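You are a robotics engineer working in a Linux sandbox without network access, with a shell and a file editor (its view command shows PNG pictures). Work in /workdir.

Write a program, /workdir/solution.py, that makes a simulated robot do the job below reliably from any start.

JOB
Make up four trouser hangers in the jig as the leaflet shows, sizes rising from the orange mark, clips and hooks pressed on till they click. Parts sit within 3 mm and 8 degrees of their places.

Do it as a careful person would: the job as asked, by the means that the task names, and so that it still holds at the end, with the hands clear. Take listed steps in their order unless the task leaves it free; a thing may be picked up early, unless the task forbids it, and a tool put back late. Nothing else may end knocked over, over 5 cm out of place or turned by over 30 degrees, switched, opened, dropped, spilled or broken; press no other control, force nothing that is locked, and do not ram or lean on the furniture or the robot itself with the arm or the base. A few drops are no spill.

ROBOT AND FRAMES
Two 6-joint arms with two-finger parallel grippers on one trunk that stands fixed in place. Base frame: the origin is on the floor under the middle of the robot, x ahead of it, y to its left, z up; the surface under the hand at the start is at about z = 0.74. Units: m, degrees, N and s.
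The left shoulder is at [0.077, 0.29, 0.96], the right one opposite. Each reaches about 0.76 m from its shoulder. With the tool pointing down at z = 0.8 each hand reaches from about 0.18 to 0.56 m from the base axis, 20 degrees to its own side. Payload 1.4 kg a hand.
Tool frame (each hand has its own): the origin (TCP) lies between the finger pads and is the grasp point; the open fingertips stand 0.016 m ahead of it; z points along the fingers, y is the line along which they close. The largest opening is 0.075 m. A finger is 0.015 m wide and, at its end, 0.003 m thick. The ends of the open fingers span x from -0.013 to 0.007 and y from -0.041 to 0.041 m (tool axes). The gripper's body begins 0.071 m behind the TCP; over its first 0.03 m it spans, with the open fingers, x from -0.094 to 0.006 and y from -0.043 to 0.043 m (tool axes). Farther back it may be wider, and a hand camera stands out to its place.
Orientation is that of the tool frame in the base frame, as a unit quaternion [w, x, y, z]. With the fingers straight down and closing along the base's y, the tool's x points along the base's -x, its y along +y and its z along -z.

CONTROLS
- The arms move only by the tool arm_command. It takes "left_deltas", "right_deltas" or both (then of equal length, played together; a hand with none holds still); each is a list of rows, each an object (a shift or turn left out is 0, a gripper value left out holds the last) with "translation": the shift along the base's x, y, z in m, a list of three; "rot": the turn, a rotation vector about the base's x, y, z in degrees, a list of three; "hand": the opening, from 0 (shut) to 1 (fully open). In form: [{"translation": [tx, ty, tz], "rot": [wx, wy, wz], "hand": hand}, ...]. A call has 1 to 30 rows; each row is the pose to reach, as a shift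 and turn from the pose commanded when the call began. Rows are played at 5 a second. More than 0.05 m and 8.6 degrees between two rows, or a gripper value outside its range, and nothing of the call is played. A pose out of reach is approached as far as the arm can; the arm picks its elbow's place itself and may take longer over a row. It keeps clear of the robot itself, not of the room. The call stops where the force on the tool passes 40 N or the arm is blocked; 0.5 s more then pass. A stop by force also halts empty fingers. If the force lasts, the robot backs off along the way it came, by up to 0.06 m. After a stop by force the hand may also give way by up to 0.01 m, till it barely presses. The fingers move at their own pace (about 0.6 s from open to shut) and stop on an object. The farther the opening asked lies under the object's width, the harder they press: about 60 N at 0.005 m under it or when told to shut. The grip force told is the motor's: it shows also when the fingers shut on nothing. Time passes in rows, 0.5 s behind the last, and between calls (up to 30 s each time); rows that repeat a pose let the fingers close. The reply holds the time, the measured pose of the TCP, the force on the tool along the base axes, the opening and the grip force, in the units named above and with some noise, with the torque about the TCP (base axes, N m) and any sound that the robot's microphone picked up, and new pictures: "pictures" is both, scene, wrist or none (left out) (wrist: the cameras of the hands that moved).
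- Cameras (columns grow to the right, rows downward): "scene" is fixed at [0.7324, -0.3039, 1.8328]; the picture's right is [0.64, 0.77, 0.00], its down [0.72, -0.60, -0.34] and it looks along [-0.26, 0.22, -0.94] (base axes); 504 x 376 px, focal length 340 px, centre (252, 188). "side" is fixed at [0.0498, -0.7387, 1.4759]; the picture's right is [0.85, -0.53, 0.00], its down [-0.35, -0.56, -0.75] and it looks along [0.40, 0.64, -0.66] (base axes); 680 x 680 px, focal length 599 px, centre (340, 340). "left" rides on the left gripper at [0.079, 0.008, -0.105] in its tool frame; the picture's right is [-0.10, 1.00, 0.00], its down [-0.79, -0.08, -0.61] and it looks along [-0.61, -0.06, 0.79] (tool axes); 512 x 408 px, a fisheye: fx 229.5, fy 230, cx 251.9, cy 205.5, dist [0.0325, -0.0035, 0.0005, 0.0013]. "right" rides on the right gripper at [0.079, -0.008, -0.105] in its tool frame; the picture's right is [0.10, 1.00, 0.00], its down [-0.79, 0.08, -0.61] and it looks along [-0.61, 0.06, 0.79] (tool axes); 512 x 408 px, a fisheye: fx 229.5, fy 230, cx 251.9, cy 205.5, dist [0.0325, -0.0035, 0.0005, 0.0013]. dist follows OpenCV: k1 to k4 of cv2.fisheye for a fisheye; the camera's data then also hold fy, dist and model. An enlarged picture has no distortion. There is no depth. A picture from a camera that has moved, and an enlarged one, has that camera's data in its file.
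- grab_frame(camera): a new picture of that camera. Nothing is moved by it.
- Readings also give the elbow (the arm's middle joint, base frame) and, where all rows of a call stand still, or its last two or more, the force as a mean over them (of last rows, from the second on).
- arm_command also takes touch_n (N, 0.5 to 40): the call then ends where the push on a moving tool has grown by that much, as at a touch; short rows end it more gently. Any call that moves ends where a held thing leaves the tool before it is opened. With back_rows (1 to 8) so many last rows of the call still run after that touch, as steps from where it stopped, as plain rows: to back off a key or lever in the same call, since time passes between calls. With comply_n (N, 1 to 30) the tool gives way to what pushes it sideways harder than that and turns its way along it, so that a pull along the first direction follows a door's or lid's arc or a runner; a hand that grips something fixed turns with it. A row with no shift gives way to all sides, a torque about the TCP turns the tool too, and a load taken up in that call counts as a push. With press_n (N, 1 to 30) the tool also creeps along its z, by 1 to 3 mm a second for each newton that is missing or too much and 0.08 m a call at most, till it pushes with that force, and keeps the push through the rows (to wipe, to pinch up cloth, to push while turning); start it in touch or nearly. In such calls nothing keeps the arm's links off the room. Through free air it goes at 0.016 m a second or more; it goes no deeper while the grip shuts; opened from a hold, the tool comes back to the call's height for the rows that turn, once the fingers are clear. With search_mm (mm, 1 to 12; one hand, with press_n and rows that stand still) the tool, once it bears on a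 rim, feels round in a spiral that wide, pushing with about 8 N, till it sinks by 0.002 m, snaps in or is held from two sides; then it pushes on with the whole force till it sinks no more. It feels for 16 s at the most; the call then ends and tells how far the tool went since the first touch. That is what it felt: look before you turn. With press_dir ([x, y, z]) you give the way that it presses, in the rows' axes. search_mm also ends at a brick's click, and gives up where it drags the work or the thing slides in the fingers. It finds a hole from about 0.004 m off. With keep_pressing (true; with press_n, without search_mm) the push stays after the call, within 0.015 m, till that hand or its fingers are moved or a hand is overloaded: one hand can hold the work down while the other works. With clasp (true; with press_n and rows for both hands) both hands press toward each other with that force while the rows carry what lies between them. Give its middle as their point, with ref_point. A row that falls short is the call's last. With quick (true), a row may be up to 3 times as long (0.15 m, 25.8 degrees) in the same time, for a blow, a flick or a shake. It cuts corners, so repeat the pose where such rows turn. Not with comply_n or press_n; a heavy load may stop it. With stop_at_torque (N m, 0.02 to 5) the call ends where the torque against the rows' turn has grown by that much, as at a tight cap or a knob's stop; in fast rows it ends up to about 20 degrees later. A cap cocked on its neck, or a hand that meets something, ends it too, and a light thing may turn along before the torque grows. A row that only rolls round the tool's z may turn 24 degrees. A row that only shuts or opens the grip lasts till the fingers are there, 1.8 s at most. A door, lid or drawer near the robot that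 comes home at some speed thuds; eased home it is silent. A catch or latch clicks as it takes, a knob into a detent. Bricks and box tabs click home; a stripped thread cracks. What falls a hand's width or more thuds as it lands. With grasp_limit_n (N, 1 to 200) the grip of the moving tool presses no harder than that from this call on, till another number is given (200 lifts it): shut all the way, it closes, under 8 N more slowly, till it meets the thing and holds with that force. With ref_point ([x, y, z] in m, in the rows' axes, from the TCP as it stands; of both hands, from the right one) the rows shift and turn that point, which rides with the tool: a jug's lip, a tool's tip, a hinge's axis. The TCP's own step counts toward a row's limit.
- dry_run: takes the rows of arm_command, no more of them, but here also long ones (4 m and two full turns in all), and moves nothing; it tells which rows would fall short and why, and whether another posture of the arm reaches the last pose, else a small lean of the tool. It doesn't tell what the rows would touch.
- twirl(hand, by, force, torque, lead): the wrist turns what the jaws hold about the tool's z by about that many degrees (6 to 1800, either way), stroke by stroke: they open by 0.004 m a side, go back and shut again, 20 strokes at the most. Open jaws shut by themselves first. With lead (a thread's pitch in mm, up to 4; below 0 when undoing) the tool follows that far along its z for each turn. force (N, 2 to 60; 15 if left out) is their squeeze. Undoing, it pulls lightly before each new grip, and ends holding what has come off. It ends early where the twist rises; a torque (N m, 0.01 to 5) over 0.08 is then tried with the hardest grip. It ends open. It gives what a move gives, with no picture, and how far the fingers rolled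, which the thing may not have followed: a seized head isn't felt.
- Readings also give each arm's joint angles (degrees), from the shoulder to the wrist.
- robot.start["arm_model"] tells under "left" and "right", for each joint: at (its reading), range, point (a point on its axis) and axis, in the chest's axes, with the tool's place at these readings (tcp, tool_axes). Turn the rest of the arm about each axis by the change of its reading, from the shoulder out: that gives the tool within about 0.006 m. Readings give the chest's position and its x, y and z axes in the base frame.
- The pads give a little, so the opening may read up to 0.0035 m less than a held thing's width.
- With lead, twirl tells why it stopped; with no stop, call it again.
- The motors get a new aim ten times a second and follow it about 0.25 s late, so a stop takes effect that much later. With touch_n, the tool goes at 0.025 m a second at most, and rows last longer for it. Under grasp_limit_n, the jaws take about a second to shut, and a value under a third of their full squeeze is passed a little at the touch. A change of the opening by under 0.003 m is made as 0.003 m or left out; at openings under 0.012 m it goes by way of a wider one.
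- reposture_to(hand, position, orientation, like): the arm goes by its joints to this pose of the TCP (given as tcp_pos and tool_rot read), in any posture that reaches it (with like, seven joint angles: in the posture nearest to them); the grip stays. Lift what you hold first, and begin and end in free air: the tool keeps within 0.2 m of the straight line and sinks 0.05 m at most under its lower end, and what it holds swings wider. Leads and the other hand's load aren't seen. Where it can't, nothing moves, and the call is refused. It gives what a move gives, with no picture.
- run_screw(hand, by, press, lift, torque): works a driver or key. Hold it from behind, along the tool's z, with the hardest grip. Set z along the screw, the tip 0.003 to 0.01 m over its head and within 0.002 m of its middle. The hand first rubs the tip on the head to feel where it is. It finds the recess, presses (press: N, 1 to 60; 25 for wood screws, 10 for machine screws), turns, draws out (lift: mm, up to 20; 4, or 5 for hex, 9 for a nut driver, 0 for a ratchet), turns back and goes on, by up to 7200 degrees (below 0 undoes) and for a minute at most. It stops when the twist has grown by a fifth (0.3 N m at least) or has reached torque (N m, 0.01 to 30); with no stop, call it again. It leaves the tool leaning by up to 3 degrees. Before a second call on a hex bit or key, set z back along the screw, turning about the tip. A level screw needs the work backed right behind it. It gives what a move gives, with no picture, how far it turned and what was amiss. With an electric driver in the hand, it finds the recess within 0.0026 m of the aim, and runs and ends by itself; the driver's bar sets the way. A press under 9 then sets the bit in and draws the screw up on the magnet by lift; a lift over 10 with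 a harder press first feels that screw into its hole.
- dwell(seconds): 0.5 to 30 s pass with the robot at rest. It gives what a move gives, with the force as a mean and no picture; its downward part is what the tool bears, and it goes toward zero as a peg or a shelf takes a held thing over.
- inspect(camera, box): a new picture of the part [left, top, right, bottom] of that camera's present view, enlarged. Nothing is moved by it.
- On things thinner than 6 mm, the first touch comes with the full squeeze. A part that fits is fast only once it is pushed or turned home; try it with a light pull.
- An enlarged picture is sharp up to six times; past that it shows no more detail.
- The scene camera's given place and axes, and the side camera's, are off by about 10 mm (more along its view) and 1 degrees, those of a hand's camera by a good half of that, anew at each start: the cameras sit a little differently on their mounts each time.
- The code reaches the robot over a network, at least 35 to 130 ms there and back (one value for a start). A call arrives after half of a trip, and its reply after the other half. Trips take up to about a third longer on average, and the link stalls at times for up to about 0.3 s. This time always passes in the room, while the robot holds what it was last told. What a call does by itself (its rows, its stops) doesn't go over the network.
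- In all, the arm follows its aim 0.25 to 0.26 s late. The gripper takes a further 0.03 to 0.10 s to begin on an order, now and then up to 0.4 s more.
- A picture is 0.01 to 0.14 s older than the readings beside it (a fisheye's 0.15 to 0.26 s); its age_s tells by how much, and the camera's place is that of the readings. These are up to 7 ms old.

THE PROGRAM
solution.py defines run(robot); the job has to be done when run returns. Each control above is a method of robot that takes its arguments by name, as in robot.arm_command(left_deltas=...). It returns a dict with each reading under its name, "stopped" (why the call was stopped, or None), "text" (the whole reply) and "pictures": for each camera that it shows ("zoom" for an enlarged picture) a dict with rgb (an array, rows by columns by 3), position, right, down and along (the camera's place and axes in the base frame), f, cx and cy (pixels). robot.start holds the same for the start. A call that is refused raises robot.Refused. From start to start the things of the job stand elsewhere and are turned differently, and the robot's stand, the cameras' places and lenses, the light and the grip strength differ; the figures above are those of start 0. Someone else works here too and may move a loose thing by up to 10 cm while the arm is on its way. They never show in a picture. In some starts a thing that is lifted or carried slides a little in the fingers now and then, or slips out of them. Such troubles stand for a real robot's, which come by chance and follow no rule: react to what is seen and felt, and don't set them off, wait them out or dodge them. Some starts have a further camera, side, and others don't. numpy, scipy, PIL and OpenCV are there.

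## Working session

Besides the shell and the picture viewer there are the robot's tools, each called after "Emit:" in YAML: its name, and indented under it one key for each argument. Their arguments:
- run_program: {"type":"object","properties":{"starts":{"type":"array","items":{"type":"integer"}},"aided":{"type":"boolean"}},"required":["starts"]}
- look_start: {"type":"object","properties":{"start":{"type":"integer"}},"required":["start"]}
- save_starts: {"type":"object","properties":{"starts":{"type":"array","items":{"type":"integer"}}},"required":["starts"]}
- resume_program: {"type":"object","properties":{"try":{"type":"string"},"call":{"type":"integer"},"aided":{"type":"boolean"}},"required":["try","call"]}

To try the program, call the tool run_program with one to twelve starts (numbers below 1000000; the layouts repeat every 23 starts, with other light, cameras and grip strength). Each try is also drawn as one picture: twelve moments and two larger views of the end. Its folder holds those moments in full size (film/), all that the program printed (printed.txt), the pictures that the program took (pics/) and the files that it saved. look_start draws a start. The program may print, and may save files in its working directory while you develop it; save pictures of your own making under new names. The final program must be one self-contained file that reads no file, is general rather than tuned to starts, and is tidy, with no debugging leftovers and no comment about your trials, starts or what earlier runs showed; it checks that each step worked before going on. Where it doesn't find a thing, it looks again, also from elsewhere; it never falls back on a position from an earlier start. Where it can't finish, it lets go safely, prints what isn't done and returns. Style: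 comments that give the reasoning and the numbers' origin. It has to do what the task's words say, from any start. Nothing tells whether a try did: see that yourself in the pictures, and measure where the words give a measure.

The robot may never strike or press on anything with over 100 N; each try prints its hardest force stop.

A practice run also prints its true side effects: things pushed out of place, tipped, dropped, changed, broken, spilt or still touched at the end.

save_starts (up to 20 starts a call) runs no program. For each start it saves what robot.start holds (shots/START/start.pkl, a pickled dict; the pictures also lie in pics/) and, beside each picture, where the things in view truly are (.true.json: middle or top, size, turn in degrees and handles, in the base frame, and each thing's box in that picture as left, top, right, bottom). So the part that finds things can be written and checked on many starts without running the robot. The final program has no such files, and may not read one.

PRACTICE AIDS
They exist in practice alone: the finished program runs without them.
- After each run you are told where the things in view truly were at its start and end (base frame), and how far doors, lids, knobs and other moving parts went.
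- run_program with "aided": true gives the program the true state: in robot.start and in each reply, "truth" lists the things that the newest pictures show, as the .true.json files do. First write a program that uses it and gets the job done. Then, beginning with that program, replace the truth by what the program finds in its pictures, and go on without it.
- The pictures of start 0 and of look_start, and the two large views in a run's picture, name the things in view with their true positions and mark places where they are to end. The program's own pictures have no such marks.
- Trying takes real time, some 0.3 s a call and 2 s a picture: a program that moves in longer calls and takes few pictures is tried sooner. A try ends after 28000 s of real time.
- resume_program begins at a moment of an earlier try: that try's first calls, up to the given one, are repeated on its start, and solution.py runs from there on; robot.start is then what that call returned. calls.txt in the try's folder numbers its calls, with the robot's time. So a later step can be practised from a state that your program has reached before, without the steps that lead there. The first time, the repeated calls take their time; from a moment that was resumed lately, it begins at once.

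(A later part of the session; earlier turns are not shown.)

Emit:
run_program:
  starts: [109,110,111,113,114,116,117,118,120,122,123,130]

```text
start 109: the program ran to its end; ended at 1395 s after 841 calls; force stops 0; side effects: none; picture: runs/031_start109/film.png
truly, at the start (base frame, m): hanger bar middle [0.335, 0.305, 0.768], turned -90.0 degrees; yellow size marker middle [0.337, -0.383, 0.757], turned 120.0 degrees; hanger bar middle [0.387, 0.305, 0.768], turned -90.0 degrees; green size marker middle [0.361, -0.324, 0.757], turned 98.0 degrees; hanger bar middle [0.439, 0.305, 0.768], turned -90.0 degrees; blue size marker middle [0.419, -0.139, 0.757], turned 1.0 degrees; hanger bar middle [0.501, 0.288, 0.769], turned -82.0 degrees; red size marker middle [0.381, -0.159, 0.757], turned -112.0 degrees; trouser clip middle [0.588, -0.264, 0.758], turned 93.0 degrees; trouser clip middle [0.625, -0.094, 0.758], turned -164.0 degrees; swivel hook middle [0.594, 0.426, 0.754], turned 87.0 degrees; trouser clip middle [0.44, -0.264, 0.758], turned -99.0 degrees; trouser clip middle [0.315, -0.012, 0.758], turned -23.0 degrees; swivel hook middle [0.635, 0.237, 0.753], turned 159.0 degrees; trouser clip middle [0.387, -0.257, 0.758], turned -50.0 degrees; trouser clip middle [0.582, -0.212, 0.758], turned 82.0 degrees
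truly, at the end (base frame, m): hanger bar middle [0.449, 0.016, 0.808], turned -90.0 degrees; yellow size marker middle [0.389, 0.015, 0.818], turned -96.0 degrees; hanger bar middle [0.509, 0.015, 0.808], turned -90.0 degrees; green size marker middle [0.449, 0.015, 0.818], turned -141.0 degrees; hanger bar middle [0.569, 0.015, 0.808], turned -90.0 degrees; blue size marker middle [0.509, 0.014, 0.818], turned -58.0 degrees; hanger bar middle [0.389, 0.016, 0.808], turned -90.0 degrees; red size marker middle [0.569, 0.015, 0.818], turned -65.0 degrees; trouser clip middle [0.389, 0.091, 0.795], turned -90.0 degrees; trouser clip middle [0.569, 0.09, 0.795], turned 90.0 degrees; swivel hook middle [0.449, 0.015, 0.86], turned -89.0 degrees; trouser clip middle [0.509, -0.06, 0.795], turned -90.0 degrees; trouser clip middle [0.449, -0.059, 0.795], turned 90.0 degrees; swivel hook middle [0.389, 0.015, 0.86], turned -90.0 degrees; trouser clip middle [0.449, 0.091, 0.795], turned -90.0 degrees; trouser clip middle [0.569, -0.06, 0.795], turned 89.0 degrees
Four hangers are made up.

start 110: the program ran to its end; ended at 1482 s after 877 calls; force stops 0; side effects: none; picture: runs/031_start110/film.png
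truly, at the start (base frame, m): hanger bar middle [0.335, 0.305, 0.768], turned -90.0 degrees; yellow size marker middle [0.572, -0.368, 0.757], turned -74.0 degrees; hanger bar middle [0.387, 0.305, 0.768], turned -90.0 degrees; green size marker middle [0.307, -0.274, 0.757], turned -125.0 degrees; hanger bar middle [0.246, 0.266, 0.75], turned 90.0 degrees; blue size marker middle [0.606, -0.299, 0.757], turned 12.0 degrees; hanger bar middle [0.491, 0.305, 0.768], turned -90.0 degrees; red size marker middle [0.368, -0.401, 0.757], turned 141.0 degrees; trouser clip middle [0.549, -0.206, 0.758], turned -69.0 degrees; trouser clip middle [0.293, 0.108, 0.757], turned -109.0 degrees; swivel hook middle [0.445, 0.235, 0.755], turned -47.0 degrees; trouser clip middle [0.306, -0.225, 0.758], turned 85.0 degrees; trouser clip middle [0.365, -0.334, 0.758], turned 79.0 degrees; swivel hook middle [0.613, 0.253, 0.755], turned -32.0 degrees; trouser clip middle [0.608, -0.142, 0.758], turned -7.0 degrees; trouser clip middle [0.33, -0.088, 0.758], turned -137.0 degrees
truly, at the end (base frame, m): hanger bar middle [0.569, 0.015, 0.808], turned -90.0 degrees; yellow size marker middle [0.389, 0.015, 0.818], turned -63.0 degrees; hanger bar middle [0.51, 0.016, 0.808], turned -90.0 degrees; green size marker middle [0.45, 0.016, 0.818], turned 144.0 degrees; hanger bar middle [0.389, 0.015, 0.808], turned 90.0 degrees; blue size marker middle [0.51, 0.015, 0.818], turned 97.0 degrees; hanger bar middle [0.45, 0.015, 0.808], turned -90.0 degrees; red size marker middle [0.569, 0.015, 0.818], turned -78.0 degrees; trouser clip middle [0.569, 0.09, 0.795], turned -90.0 degrees; trouser clip middle [0.569, -0.06, 0.795], turned -90.0 degrees; swivel hook middle [0.45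, 0.015, 0.86], turned -90.0 degrees; trouser clip middle [0.51, -0.059, 0.795], turned -90.0 degrees; trouser clip middle [0.389, 0.09, 0.795], turned -90.0 degrees; swivel hook middle [0.51, 0.016, 0.86], turned -92.0 degrees; trouser clip middle [0.45, -0.06, 0.795], turned -90.0 degrees; trouser clip middle [0.389, -0.06, 0.795], turned 90.0 degrees
Four hangers are made up.

start 111: the program ran to its end; ended at 1520 s after 917 calls; force stops 0; side effects: none; picture: runs/031_start111/film.png
truly, at the start (base frame, m): hanger bar middle [0.285, 0.305, 0.768], turned -90.0 degrees; yellow size marker middle [0.424, -0.354, 0.757], turned 95.0 degrees; hanger bar middle [0.198, 0.384, 0.75], turned 94.0 degrees; green size marker middle [0.489, -0.348, 0.757], turned 16.0 degrees; hanger bar middle [0.389, 0.305, 0.768], turned -90.0 degrees; blue size marker middle [0.57, -0.295, 0.757], turned 88.0 degrees; hanger bar middle [0.441, 0.305, 0.768], turned -90.0 degrees; red size marker middle [0.429, -0.21, 0.757], turned -19.0 degrees; trouser clip middle [0.259, -0.27, 0.758], turned -177.0 degrees; trouser clip middle [0.571, -0.186, 0.758], turned -135.0 degrees; swivel hook middle [0.506, 0.419, 0.755], turned 136.0 degrees; trouser clip middle [0.247, -0.027, 0.758], turned -168.0 degrees; trouser clip middle [0.509, -0.245, 0.758], turned 162.0 degrees; swivel hook middle [0.587, 0.279, 0.75], turned -140.0 degrees; trouser clip middle [0.4, -0.144, 0.758], turned -96.0 degrees; trouser clip middle [0.492, -0.189, 0.758], turned -78.0 degrees
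truly, at the end (base frame, m): hanger bar middle [0.4, 0.015, 0.808], turned -90.0 degrees; yellow size marker middle [0.34, 0.015, 0.818], turned 92.0 degrees; hanger bar middle [0.34, 0.016, 0.808], turned 90.0 degrees; green size marker middle [0.399, 0.015, 0.818], turned 18.0 degrees; hanger bar middle [0.46, 0.015, 0.808], turned -90.0 degrees; blue size marker middle [0.46, 0.014, 0.818], turned 50.0 degrees; hanger bar middle [0.52, 0.016, 0.808], turned -90.0 degrees; red size marker middle [0.519, 0.015, 0.818], turned -30.0 degrees; trouser clip middle [0.4, -0.06, 0.795], turned -90.0 degrees; trouser clip middle [0.4, 0.09, 0.795], turned -90.0 degrees; swivel hook middle [0.46, 0.015, 0.86], turned -93.0 degrees; trouser clip middle [0.34, 0.091, 0.795], turned -90.0 degrees; trouser clip middle [0.46, 0.09, 0.795], turned -90.0 degrees; swivel hook middle [0.34, 0.016, 0.86], turned -90.0 degrees; trouser clip middle [0.34, -0.059, 0.795], turned -90.0 degrees; trouser clip middle [0.52, 0.091, 0.795], turned -90.0 degrees
Four hangers are made up.

start 113: the program ran to its end; ended at 1636 s after 950 calls; force stops 0; side effects: none; picture: runs/031_start113/film.png
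truly, at the start (base frame, m): hanger bar middle [0.335, 0.255, 0.768], turned -90.0 degrees; yellow size marker middle [0.566, -0.323, 0.757], turned -68.0 degrees; hanger bar middle [0.387, 0.255, 0.768], turned -90.0 degrees; green size marker middle [0.471, -0.474, 0.753], turned -39.0 degrees; hanger bar middle [0.439, 0.255, 0.768], turned -90.0 degrees; blue size marker middle [0.305, -0.304, 0.757], turned -164.0 degrees; hanger bar middle [0.491, 0.255, 0.768], turned -90.0 degrees; red size marker middle [0.628, -0.07, 0.757], turned 101.0 degrees; trouser clip middle [0.487, -0.395, 0.758], turned 163.0 degrees; trouser clip middle [0.37, -0.193, 0.758], turned -119.0 degrees; swivel hook middle [0.641, 0.346, 0.75], turned -143.0 degrees; trouser clip middle [0.399, -0.243, 0.758], turned 29.0 degrees; trouser clip middle [0.344, -0.387, 0.758], turned -83.0 degrees; swivel hook middle [0.608, 0.286, 0.755], turned 34.0 degrees; trouser clip middle [0.306, -0.366, 0.757], turned -78.0 degrees; trouser clip middle [0.502, -0.305, 0.758], turned -142.0 degrees
truly, at the end (base frame, m): hanger bar middle [0.569, -0.035, 0.808], turned -90.0 degrees; yellow size marker middle [0.39, -0.034, 0.818], turned -73.0 degrees; hanger bar middle [0.51, -0.036, 0.808], turned -90.0 degrees; green size marker middle [0.45, -0.034, 0.818], turned 48.0 degrees; hanger bar middle [0.39, -0.035, 0.808], turned -90.0 degrees; blue size marker middle [0.511, -0.036, 0.818], turned 153.0 degrees; hanger bar middle [0.45, -0.035, 0.808], turned -90.0 degrees; red size marker middle [0.569, -0.035, 0.818], turned 51.0 degrees; trouser clip middle [0.569, 0.04, 0.795], turned -90.0 degrees; trouser clip middle [0.45, -0.11, 0.795], turned -90.0 degrees; swivel hook middle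 [0.45, -0.035, 0.86], turned -92.0 degrees; trouser clip middle [0.51, -0.111, 0.795], turned 90.0 degrees; trouser clip middle [0.39, 0.04, 0.795], turned 90.0 degrees; swivel hook middle [0.51, -0.036, 0.86], turned -89.0 degrees; trouser clip middle [0.569, -0.11, 0.795], turned -90.0 degrees; trouser clip middle [0.51, 0.039, 0.795], turned -90.0 degrees
Four hangers are made up.

start 114: the program ran to its end; ended at 1524 s after 915 calls; force stops 0; side effects: none; picture: runs/031_start114/film.png
truly, at the start (base frame, m): hanger bar middle [0.291, 0.314, 0.768], turned 93.0 degrees; yellow size marker middle [0.629, -0.045, 0.757], turned -179.0 degrees; hanger bar middle [0.387, 0.255, 0.768], turned -90.0 degrees; green size marker middle [0.498, -0.284, 0.757], turned 92.0 degrees; hanger bar middle [0.439, 0.255, 0.768], turned -90.0 degrees; blue size marker middle [0.548, -0.475, 0.753], turned 146.0 degrees; hanger bar middle [0.526, 0.334, 0.768], turned 84.0 degrees; red size marker middle [0.601, -0.276, 0.757], turned -25.0 degrees; trouser clip middle [0.331, -0.19, 0.758], turned 71.0 degrees; trouser clip middle [0.316, -0.039, 0.758], turned 164.0 degrees; swivel hook middle [0.555, 0.18, 0.755], turned -48.0 degrees; trouser clip middle [0.481, -0.361, 0.758], turned 19.0 degrees; trouser clip middle [0.505, -0.214, 0.758], turned 35.0 degrees; swivel hook middle [0.492, 0.141, 0.755], turned 12.0 degrees; trouser clip middle [0.283, -0.402, 0.756], turned 45.0 degrees; trouser clip middle [0.627, -0.402, 0.757], turned 93.0 degrees
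truly, at the end (base frame, m): hanger bar middle [0.386, -0.032, 0.808], turned 89.0 degrees; yellow size marker middle [0.386, -0.032, 0.818], turned 143.0 degrees; hanger bar middle [0.506, -0.033, 0.808], turned -91.0 degrees; green size marker middle [0.445, -0.033, 0.818], turned 30.0 degrees; hanger bar middle [0.565, -0.034, 0.808], turned -91.0 degrees; blue size marker middle [0.506, -0.033, 0.818], turned -113.0 degrees; hanger bar middle [0.446, -0.033, 0.808], turned 89.0 degrees; red size marker middle [0.565, -0.034, 0.818], turned 11.0 degrees; trouser clip middle [0.564, -0.109, 0.795], turned 89.0 degrees; trouser clip middle [0.507, 0.042, 0.795], turned -91.0 degrees; swivel hook middle [0.446, -0.033, 0.86], turned -90.0 degrees; trouser clip middle [0.566, 0.041, 0.795], turned -91.0 degrees; trouser clip middle [0.447, 0.042, 0.795], turned -91.0 degrees; swivel hook middle [0.565, -0.034, 0.86], turned -88.0 degrees; trouser clip middle [0.445, -0.108, 0.795], turned -91.0 degrees; trouser clip middle [0.387, 0.043, 0.795], turned -91.0 degrees
Four hangers are made up.

start 116: the program ran to its end; ended at 2014 s after 1025 calls; force stops 0; side effects: none; picture: runs/031_start116/film.png
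truly, at the start (base frame, m): hanger bar middle [0.404, 0.458, 0.768], turned -91.0 degrees; yellow size marker middle [0.564, -0.175, 0.757], turned -172.0 degrees; hanger bar middle [0.72, 0.341, 0.75], turned -91.0 degrees; green size marker middle [0.37, 0.017, 0.757], turned 178.0 degrees; hanger bar middle [0.489, 0.405, 0.768], turned -90.0 degrees; blue size marker middle [0.531, -0.113, 0.757], turned -173.0 degrees; hanger bar middle [0.541, 0.405, 0.768], turned -90.0 degrees; red size marker middle [0.644, -0.201, 0.757], turned 48.0 degrees; trouser clip middle [0.461, -0.239, 0.758], turned -59.0 degrees; trouser clip middle [0.664, -0.131, 0.757], turned 70.0 degrees; swivel hook middle [0.339, 0.488, 0.752], turned -95.0 degrees; trouser clip middle [0.354, -0.126, 0.758], turned 33.0 degrees; trouser clip middle [0.664, -0.304, 0.757], turned -39.0 degrees; swivel hook middle [0.671, 0.501, 0.751], turned -46.0 degrees; trouser clip middle [0.324, -0.061, 0.749], turned -175.0 degrees; trouser clip middle [0.348, -0.23, 0.757], turned -131.0 degrees
truly, at the end (base frame, m): hanger bar middle [0.56, 0.115, 0.808], turned -90.0 degrees; yellow size marker middle [0.44, 0.115, 0.818], turned -144.0 degrees; hanger bar middle [0.44, 0.116, 0.808], turned -90.0 degrees; green size marker middle [0.5, 0.116, 0.818], turned -113.0 degrees; hanger bar middle [0.619, 0.116, 0.808], turned -90.0 degrees; blue size marker middle [0.559, 0.115, 0.818], turned -180.0 degrees; hanger bar middle [0.5, 0.116, 0.808], turned -90.0 degrees; red size marker middle [0.619, 0.115, 0.818], turned 4.0 degrees; trouser clip middle [0.5, 0.041, 0.795], turned -90.0 degrees; trouser clip middle [0.56, 0.04, 0.795], turned 90.0 degrees; swivel hook middle [0.376,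 0.047, 0.755], turned 30.0 degrees; trouser clip middle [0.619, 0.191, 0.795], turned -90.0 degrees; trouser clip middle [0.619, 0.041, 0.795], turned -90.0 degrees; swivel hook middle [0.671, 0.502, 0.751], turned -46.0 degrees; trouser clip middle [0.44, 0.041, 0.795], turned -90.0 degrees; trouser clip middle [0.44, 0.191, 0.795], turned -90.0 degrees
Stopped, as the hook 4 could not be fitted. Not done: hook 4, hook 3, hook 2, hook 1.

start 117: the program ran to its end; ended at 2091 s after 1171 calls; force stops 0; side effects: none; picture: runs/031_start117/film.png
truly, at the start (base frame, m): hanger bar middle [0.385, 0.305, 0.768], turned -90.0 degrees; yellow size marker middle [0.54, -0.278, 0.757], turned 50.0 degrees; hanger bar middle [0.719, 0.244, 0.75], turned 86.0 degrees; green size marker middle [0.528, -0.323, 0.757], turned -86.0 degrees; hanger bar middle [0.489, 0.305, 0.768], turned -90.0 degrees; blue size marker middle [0.36, -0.192, 0.757], turned 8.0 degrees; hanger bar middle [0.541, 0.305, 0.768], turned -90.0 degrees; red size marker middle [0.641, -0.205, 0.757], turned 115.0 degrees; trouser clip middle [0.364, -0.051, 0.758], turned 99.0 degrees; trouser clip middle [0.683, -0.083, 0.757], turned 81.0 degrees; swivel hook middle [0.68, 0.424, 0.751], turned -62.0 degrees; trouser clip middle [0.338, -0.302, 0.757], turned -107.0 degrees; trouser clip middle [0.628, -0.296, 0.758], turned -54.0 degrees; swivel hook middle [0.422, 0.322, 0.755], turned 16.0 degrees; trouser clip middle [0.54, -0.176, 0.758], turned -112.0 degrees; trouser clip middle [0.351, -0.377, 0.758], turned 104.0 degrees
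truly, at the end (base frame, m): hanger bar middle [0.561, 0.017, 0.808], turned -90.0 degrees; yellow size marker middle [0.44, 0.016, 0.818], turned -14.0 degrees; hanger bar middle [0.441, 0.016, 0.808], turned -90.0 degrees; green size marker middle [0.5, 0.016, 0.818], turned 45.0 degrees; hanger bar middle [0.621, 0.016, 0.808], turned -89.0 degrees; blue size marker middle [0.56, 0.017, 0.818], turned 7.0 degrees; hanger bar middle [0.501, 0.016, 0.808], turned -90.0 degrees; red size marker middle [0.62, 0.015, 0.818], turned 143.0 degrees; trouser clip middle [0.501, 0.091, 0.795], turned -90.0 degrees; trouser clip middle [0.62, 0.091, 0.795], turned -89.0 degrees; swivel hook middle [0.501, 0.016, 0.86], turned -88.0 degrees; trouser clip middle [0.502, -0.059, 0.795], turned -90.0 degrees; trouser clip middle [0.561, -0.058, 0.795], turned -90.0 degrees; swivel hook middle [0.441, 0.016, 0.86], turned -89.0 degrees; trouser clip middle [0.621, -0.059, 0.795], turned 91.0 degrees; trouser clip middle [0.44, 0.091, 0.795], turned -90.0 degrees
Four hangers are made up.

start 118: the program ran to its end; ended at 1802 s after 1056 calls; force stops 0; side effects: none; picture: runs/031_start118/film.png
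truly, at the start (base frame, m): hanger bar middle [0.285, 0.355, 0.768], turned -90.0 degrees; yellow size marker middle [0.252, -0.088, 0.757], turned 90.0 degrees; hanger bar middle [0.337, 0.355, 0.768], turned -90.0 degrees; green size marker middle [0.284, 0.024, 0.757], turned 126.0 degrees; hanger bar middle [0.389, 0.355, 0.768], turned -90.0 degrees; blue size marker middle [0.553, -0.202, 0.757], turned -155.0 degrees; hanger bar middle [0.466, 0.436, 0.768], turned -91.0 degrees; red size marker middle [0.318, -0.224, 0.757], turned -140.0 degrees; trouser clip middle [0.436, -0.149, 0.758], turned 133.0 degrees; trouser clip middle [0.252, -0.331, 0.758], turned -143.0 degrees; swivel hook middle [0.549, 0.414, 0.755], turned 58.0 degrees; trouser clip middle [0.277, 0.137, 0.758], turned -92.0 degrees; trouser clip middle [0.356, -0.094, 0.758], turned 73.0 degrees; swivel hook middle [0.579, 0.334, 0.752], turned 133.0 degrees; trouser clip middle [0.546, -0.15, 0.758], turned 89.0 degrees; trouser clip middle [0.231, -0.238, 0.755], turned 127.0 degrees
truly, at the end (base frame, m): hanger bar middle [0.4, 0.065, 0.808], turned -90.0 degrees; yellow size marker middle [0.339, 0.065, 0.818], turned 59.0 degrees; hanger bar middle [0.52, 0.066, 0.808], turned -90.0 degrees; green size marker middle [0.4, 0.065, 0.818], turned 124.0 degrees; hanger bar middle [0.46, 0.065, 0.808], turned -90.0 degrees; blue size marker middle [0.46, 0.064, 0.818], turned -175.0 degrees; hanger bar middle [0.34, 0.066, 0.808], turned -90.0 degrees; red size marker middle [0.519, 0.066, 0.818], turned -82.0 degrees; trouser clip middle [0.52, 0.141, 0.795], turned -90.0 degrees; trouser clip middle [0.34, 0.141, 0.795], turned -90.0 degrees; swivel hook middle [0.34,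 0.066, 0.86], turned -90.0 degrees; trouser clip middle [0.46, -0.01, 0.795], turned 90.0 degrees; trouser clip middle [0.34, -0.009, 0.795], turned -90.0 degrees; swivel hook middle [0.46, 0.064, 0.86], turned -90.0 degrees; trouser clip middle [0.46, 0.14, 0.795], turned 90.0 degrees; trouser clip middle [0.4, -0.01, 0.795], turned -90.0 degrees
Four hangers are made up.

start 120: the program ran to its end; ended at 1762 s after 972 calls; force stops 0; side effects: none; picture: runs/031_start120/film.png
truly, at the start (base frame, m): hanger bar middle [0.235, 0.205, 0.768], turned -90.0 degrees; yellow size marker middle [0.3, -0.44, 0.757], turned 36.0 degrees; hanger bar middle [0.287, 0.205, 0.768], turned -90.0 degrees; green size marker middle [0.549, -0.453, 0.75], turned -92.0 degrees; hanger bar middle [0.192, 0.187, 0.768], turned -86.0 degrees; blue size marker middle [0.195, -0.415, 0.757], turned 1.0 degrees; hanger bar middle [0.391, 0.205, 0.768], turned -90.0 degrees; red size marker middle [0.362, -0.39, 0.757], turned 73.0 degrees; trouser clip middle [0.437, -0.274, 0.758], turned -121.0 degrees; trouser clip middle [0.345, -0.451, 0.758], turned 42.0 degrees; swivel hook middle [0.341, 0.303, 0.755], turned -158.0 degrees; trouser clip middle [0.442, -0.309, 0.758], turned 59.0 degrees; trouser clip middle [0.224, -0.113, 0.758], turned 38.0 degrees; swivel hook middle [0.489, 0.315, 0.755], turned -59.0 degrees; trouser clip middle [0.237, -0.199, 0.758], turned -34.0 degrees; trouser clip middle [0.544, -0.278, 0.755], turned -66.0 degrees
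truly, at the end (base frame, m): hanger bar middle [0.35, -0.086, 0.808], turned -90.0 degrees; yellow size marker middle [0.289, -0.084, 0.818], turned -136.0 degrees; hanger bar middle [0.409, -0.086, 0.808], turned -90.0 degrees; green size marker middle [0.35, -0.086, 0.818], turned 49.0 degrees; hanger bar middle [0.289, -0.084, 0.808], turned -90.0 degrees; blue size marker middle [0.409, -0.085, 0.818], turned 120.0 degrees; hanger bar middle [0.47, -0.084, 0.808], turned -90.0 degrees; red size marker middle [0.47, -0.084, 0.818], turned -146.0 degrees; trouser clip middle [0.41, -0.161, 0.795], turned -90.0 degrees; trouser clip middle [0.409, -0.011, 0.795], turned 90.0 degrees; swivel hook middle [0.47, -0.085, 0.86], turned -90.0 degrees; trouser clip middle [0.47, -0.159, 0.795], turned 90.0 degrees; trouser clip middle [0.35, -0.161, 0.795], turned 90.0 degrees; swivel hook middle [0.409, -0.086, 0.86], turned -89.0 degrees; trouser clip middle [0.35, -0.011, 0.795], turned -90.0 degrees; trouser clip middle [0.289, -0.009, 0.795], turned 90.0 degrees
Four hangers are made up.

start 122: the program ran to its end; ended at 1565 s after 924 calls; force stops 0; side effects: none; picture: runs/031_start122/film.png
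truly, at the start (base frame, m): hanger bar middle [0.235, 0.205, 0.768], turned -90.0 degrees; yellow size marker middle [0.468, -0.387, 0.757], turned -118.0 degrees; hanger bar middle [0.287, 0.205, 0.768], turned -90.0 degrees; green size marker middle [0.401, -0.275, 0.757], turned -13.0 degrees; hanger bar middle [0.339, 0.205, 0.768], turned -90.0 degrees; blue size marker middle [0.522, -0.361, 0.757], turned 99.0 degrees; hanger bar middle [0.391, 0.205, 0.768], turned -90.0 degrees; red size marker middle [0.196, -0.283, 0.757], turned 154.0 degrees; trouser clip middle [0.198, -0.052, 0.757], turned -82.0 degrees; trouser clip middle [0.181, -0.355, 0.755], turned -41.0 degrees; swivel hook middle [0.53, -0.011, 0.752], turned 41.0 degrees; trouser clip middle [0.54, -0.172, 0.755], turned -45.0 degrees; trouser clip middle [0.43, -0.488, 0.758], turned -59.0 degrees; swivel hook middle [0.538, 0.288, 0.749], turned -33.0 degrees; trouser clip middle [0.324, -0.493, 0.758], turned 54.0 degrees; trouser clip middle [0.547, -0.258, 0.749], turned 172.0 degrees
truly, at the end (base frame, m): hanger bar middle [0.289, -0.084, 0.808], turned -90.0 degrees; yellow size marker middle [0.289, -0.084, 0.818], turned -91.0 degrees; hanger bar middle [0.349, -0.085, 0.808], turned -90.0 degrees; green size marker middle [0.349, -0.085, 0.818], turned 16.0 degrees; hanger bar middle [0.409, -0.084, 0.808], turned -90.0 degrees; blue size marker middle [0.41, -0.084, 0.818], turned 108.0 degrees; hanger bar middle [0.47, -0.085, 0.808], turned -90.0 degrees; red size marker middle [0.47, -0.085, 0.818], turned -65.0 degrees; trouser clip middle [0.47, -0.01, 0.795], turned -90.0 degrees; trouser clip middle [0.289, -0.159, 0.795], turned 91.0 degrees; swivel hook middle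 [0.289, -0.085, 0.86], turned -90.0 degrees; trouser clip middle [0.409, -0.009, 0.795], turned -90.0 degrees; trouser clip middle [0.35, -0.01, 0.795], turned -90.0 degrees; swivel hook middle [0.409, -0.085, 0.86], turned -89.0 degrees; trouser clip middle [0.47, -0.16, 0.795], turned 90.0 degrees; trouser clip middle [0.349, -0.16, 0.795], turned 90.0 degrees
Four hangers are made up.

start 123: the program ran to its end; ended at 1730 s after 1028 calls; force stops 0; side effects: none; picture: runs/031_start123/film.png
truly, at the start (base frame, m): hanger bar middle [0.335, 0.355, 0.768], turned -90.0 degrees; yellow size marker middle [0.27, -0.334, 0.75], turned -78.0 degrees; hanger bar middle [0.3, 0.346, 0.768], turned 91.0 degrees; green size marker middle [0.539, -0.375, 0.753], turned -131.0 degrees; hanger bar middle [0.439, 0.355, 0.768], turned -90.0 degrees; blue size marker middle [0.502, -0.153, 0.757], turned -179.0 degrees; hanger bar middle [0.525, 0.376, 0.768], turned -95.0 degrees; red size marker middle [0.609, -0.315, 0.757], turned -158.0 degrees; trouser clip middle [0.325, 0.165, 0.758], turned 60.0 degrees; trouser clip middle [0.501, -0.092, 0.758], turned 130.0 degrees; swivel hook middle [0.638, 0.35, 0.75], turned -106.0 degrees; trouser clip middle [0.445, -0.245, 0.758], turned 5.0 degrees; trouser clip middle [0.288, -0.035, 0.757], turned -94.0 degrees; swivel hook middle [0.61, 0.266, 0.755], turned 0.0 degrees; trouser clip middle [0.522, -0.296, 0.758], turned -82.0 degrees; trouser clip middle [0.611, -0.148, 0.758], turned 178.0 degrees
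truly, at the end (base frame, m): hanger bar middle [0.569, 0.066, 0.808], turned -90.0 degrees; yellow size marker middle [0.39, 0.066, 0.818], turned 91.0 degrees; hanger bar middle [0.51, 0.066, 0.808], turned -90.0 degrees; green size marker middle [0.449, 0.066, 0.818], turned 9.0 degrees; hanger bar middle [0.449, 0.066, 0.808], turned -90.0 degrees; blue size marker middle [0.511, 0.066, 0.818], turned -152.0 degrees; hanger bar middle [0.39, 0.065, 0.808], turned -90.0 degrees; red size marker middle [0.57, 0.065, 0.818], turned -116.0 degrees; trouser clip middle [0.51, 0.141, 0.795], turned 90.0 degrees; trouser clip middle [0.51, -0.009, 0.795], turned 90.0 degrees; swivel hook middle [0.51, 0.066, 0.86], turned -91.0 degrees; trouser clip middle [0.449, -0.009, 0.795], turned -90.0 degrees; trouser clip middle [0.39, 0.14, 0.795], turned -90.0 degrees; swivel hook middle [0.449, 0.065, 0.86], turned -90.0 degrees; trouser clip middle [0.569, 0.141, 0.795], turned -90.0 degrees; trouser clip middle [0.39, -0.01, 0.795], turned -90.0 degrees
Four hangers are made up.

start 130: the program ran to its end; ended at 1475 s after 890 calls; force stops 0; side effects: none; picture: runs/031_start130/film.png
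truly, at the start (base frame, m): hanger bar middle [0.254, 0.147, 0.75], turned 77.0 degrees; yellow size marker middle [0.382, -0.497, 0.757], turned 89.0 degrees; hanger bar middle [0.387, 0.205, 0.768], turned -90.0 degrees; green size marker middle [0.62, -0.32, 0.757], turned 81.0 degrees; hanger bar middle [0.439, 0.205, 0.768], turned -90.0 degrees; blue size marker middle [0.4, -0.385, 0.757], turned -48.0 degrees; hanger bar middle [0.491, 0.205, 0.768], turned -90.0 degrees; red size marker middle [0.64, -0.265, 0.753], turned 168.0 degrees; trouser clip middle [0.366, -0.329, 0.758], turned -5.0 degrees; trouser clip middle [0.295, -0.289, 0.758], turned -15.0 degrees; swivel hook middle [0.343, 0.134, 0.758], turned 139.0 degrees; trouser clip middle [0.488, -0.484, 0.758], turned 145.0 degrees; trouser clip middle [0.325, -0.128, 0.758], turned 97.0 degrees; swivel hook middle [0.623, 0.34, 0.752], turned 164.0 degrees; trouser clip middle [0.498, -0.305, 0.758], turned -37.0 degrees; trouser clip middle [0.326, -0.25, 0.758], turned 7.0 degrees
truly, at the end (base frame, m): hanger bar middle [0.39, -0.085, 0.808], turned 90.0 degrees; yellow size marker middle [0.39, -0.085, 0.818], turned 94.0 degrees; hanger bar middle [0.51, -0.084, 0.808], turned -90.0 degrees; green size marker middle [0.45, -0.085, 0.818], turned 77.0 degrees; hanger bar middle [0.449, -0.085, 0.808], turned -90.0 degrees; blue size marker middle [0.509, -0.084, 0.818], turned 2.0 degrees; hanger bar middle [0.57, -0.085, 0.808], turned -90.0 degrees; red size marker middle [0.569, -0.085, 0.818], turned -175.0 degrees; trouser clip middle [0.51, -0.159, 0.795], turned 90.0 degrees; trouser clip middle [0.449, -0.01, 0.795], turned -90.0 degrees; swivel hook middle [0.57, -0.085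, 0.86], turned -89.0 degrees; trouser clip middle [0.51, -0.009, 0.795], turned -90.0 degrees; trouser clip middle [0.39, -0.01, 0.795], turned 90.0 degrees; swivel hook middle [0.449, -0.085, 0.86], turned -90.0 degrees; trouser clip middle [0.57, -0.01, 0.795], turned -90.0 degrees; trouser clip middle [0.57, -0.16, 0.795], turned 90.0 degrees
Four hangers are made up.
```

```bash
cd /workdir && cp -r src src_run031 && wc -l src/*.py && M=14 python3 dev/st.py 31_116
```

```text
   245 src/arm.py
   323 src/cell.py
   247 src/fit.py
   181 src/job.py
   155 src/kin.py
   345 src/main.py
    79 src/parts.py
   335 src/plan.py
   155 src/route.py
   322 src/survey.py
  2387 total
31_116 (L1) b1 b1 b1 b1 c1 c3 c1 c1 c1 c2 c1 c1 m1 m1 m1 m2 | c1025 p225 END real 3099 s cpu 362 s
   c140 p39 [bar 1] the part is not seen in the other hand hand_over
   c228 p59 [left clip 3] a clip is hard to see pick
   c264 p69 [left clip 3] the left clip 3 is not well seated check_seat<fit
   c624 p140 [right clip 1] a clip has turned in the fingers aim<fit
   c959 p211 [hook 4] ! ['stopped in (right hand): the held thing left the tool
   c959 p211 [hook 4] the right arm was stopped (stopped in row 6 (right hand): the held thing left the tool; 
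bar 4 first 1.00 mean 1.0 | clip 8 first 0.75 mean 1.4 | marker 4 first 0.75 mean 1.2 | 
```

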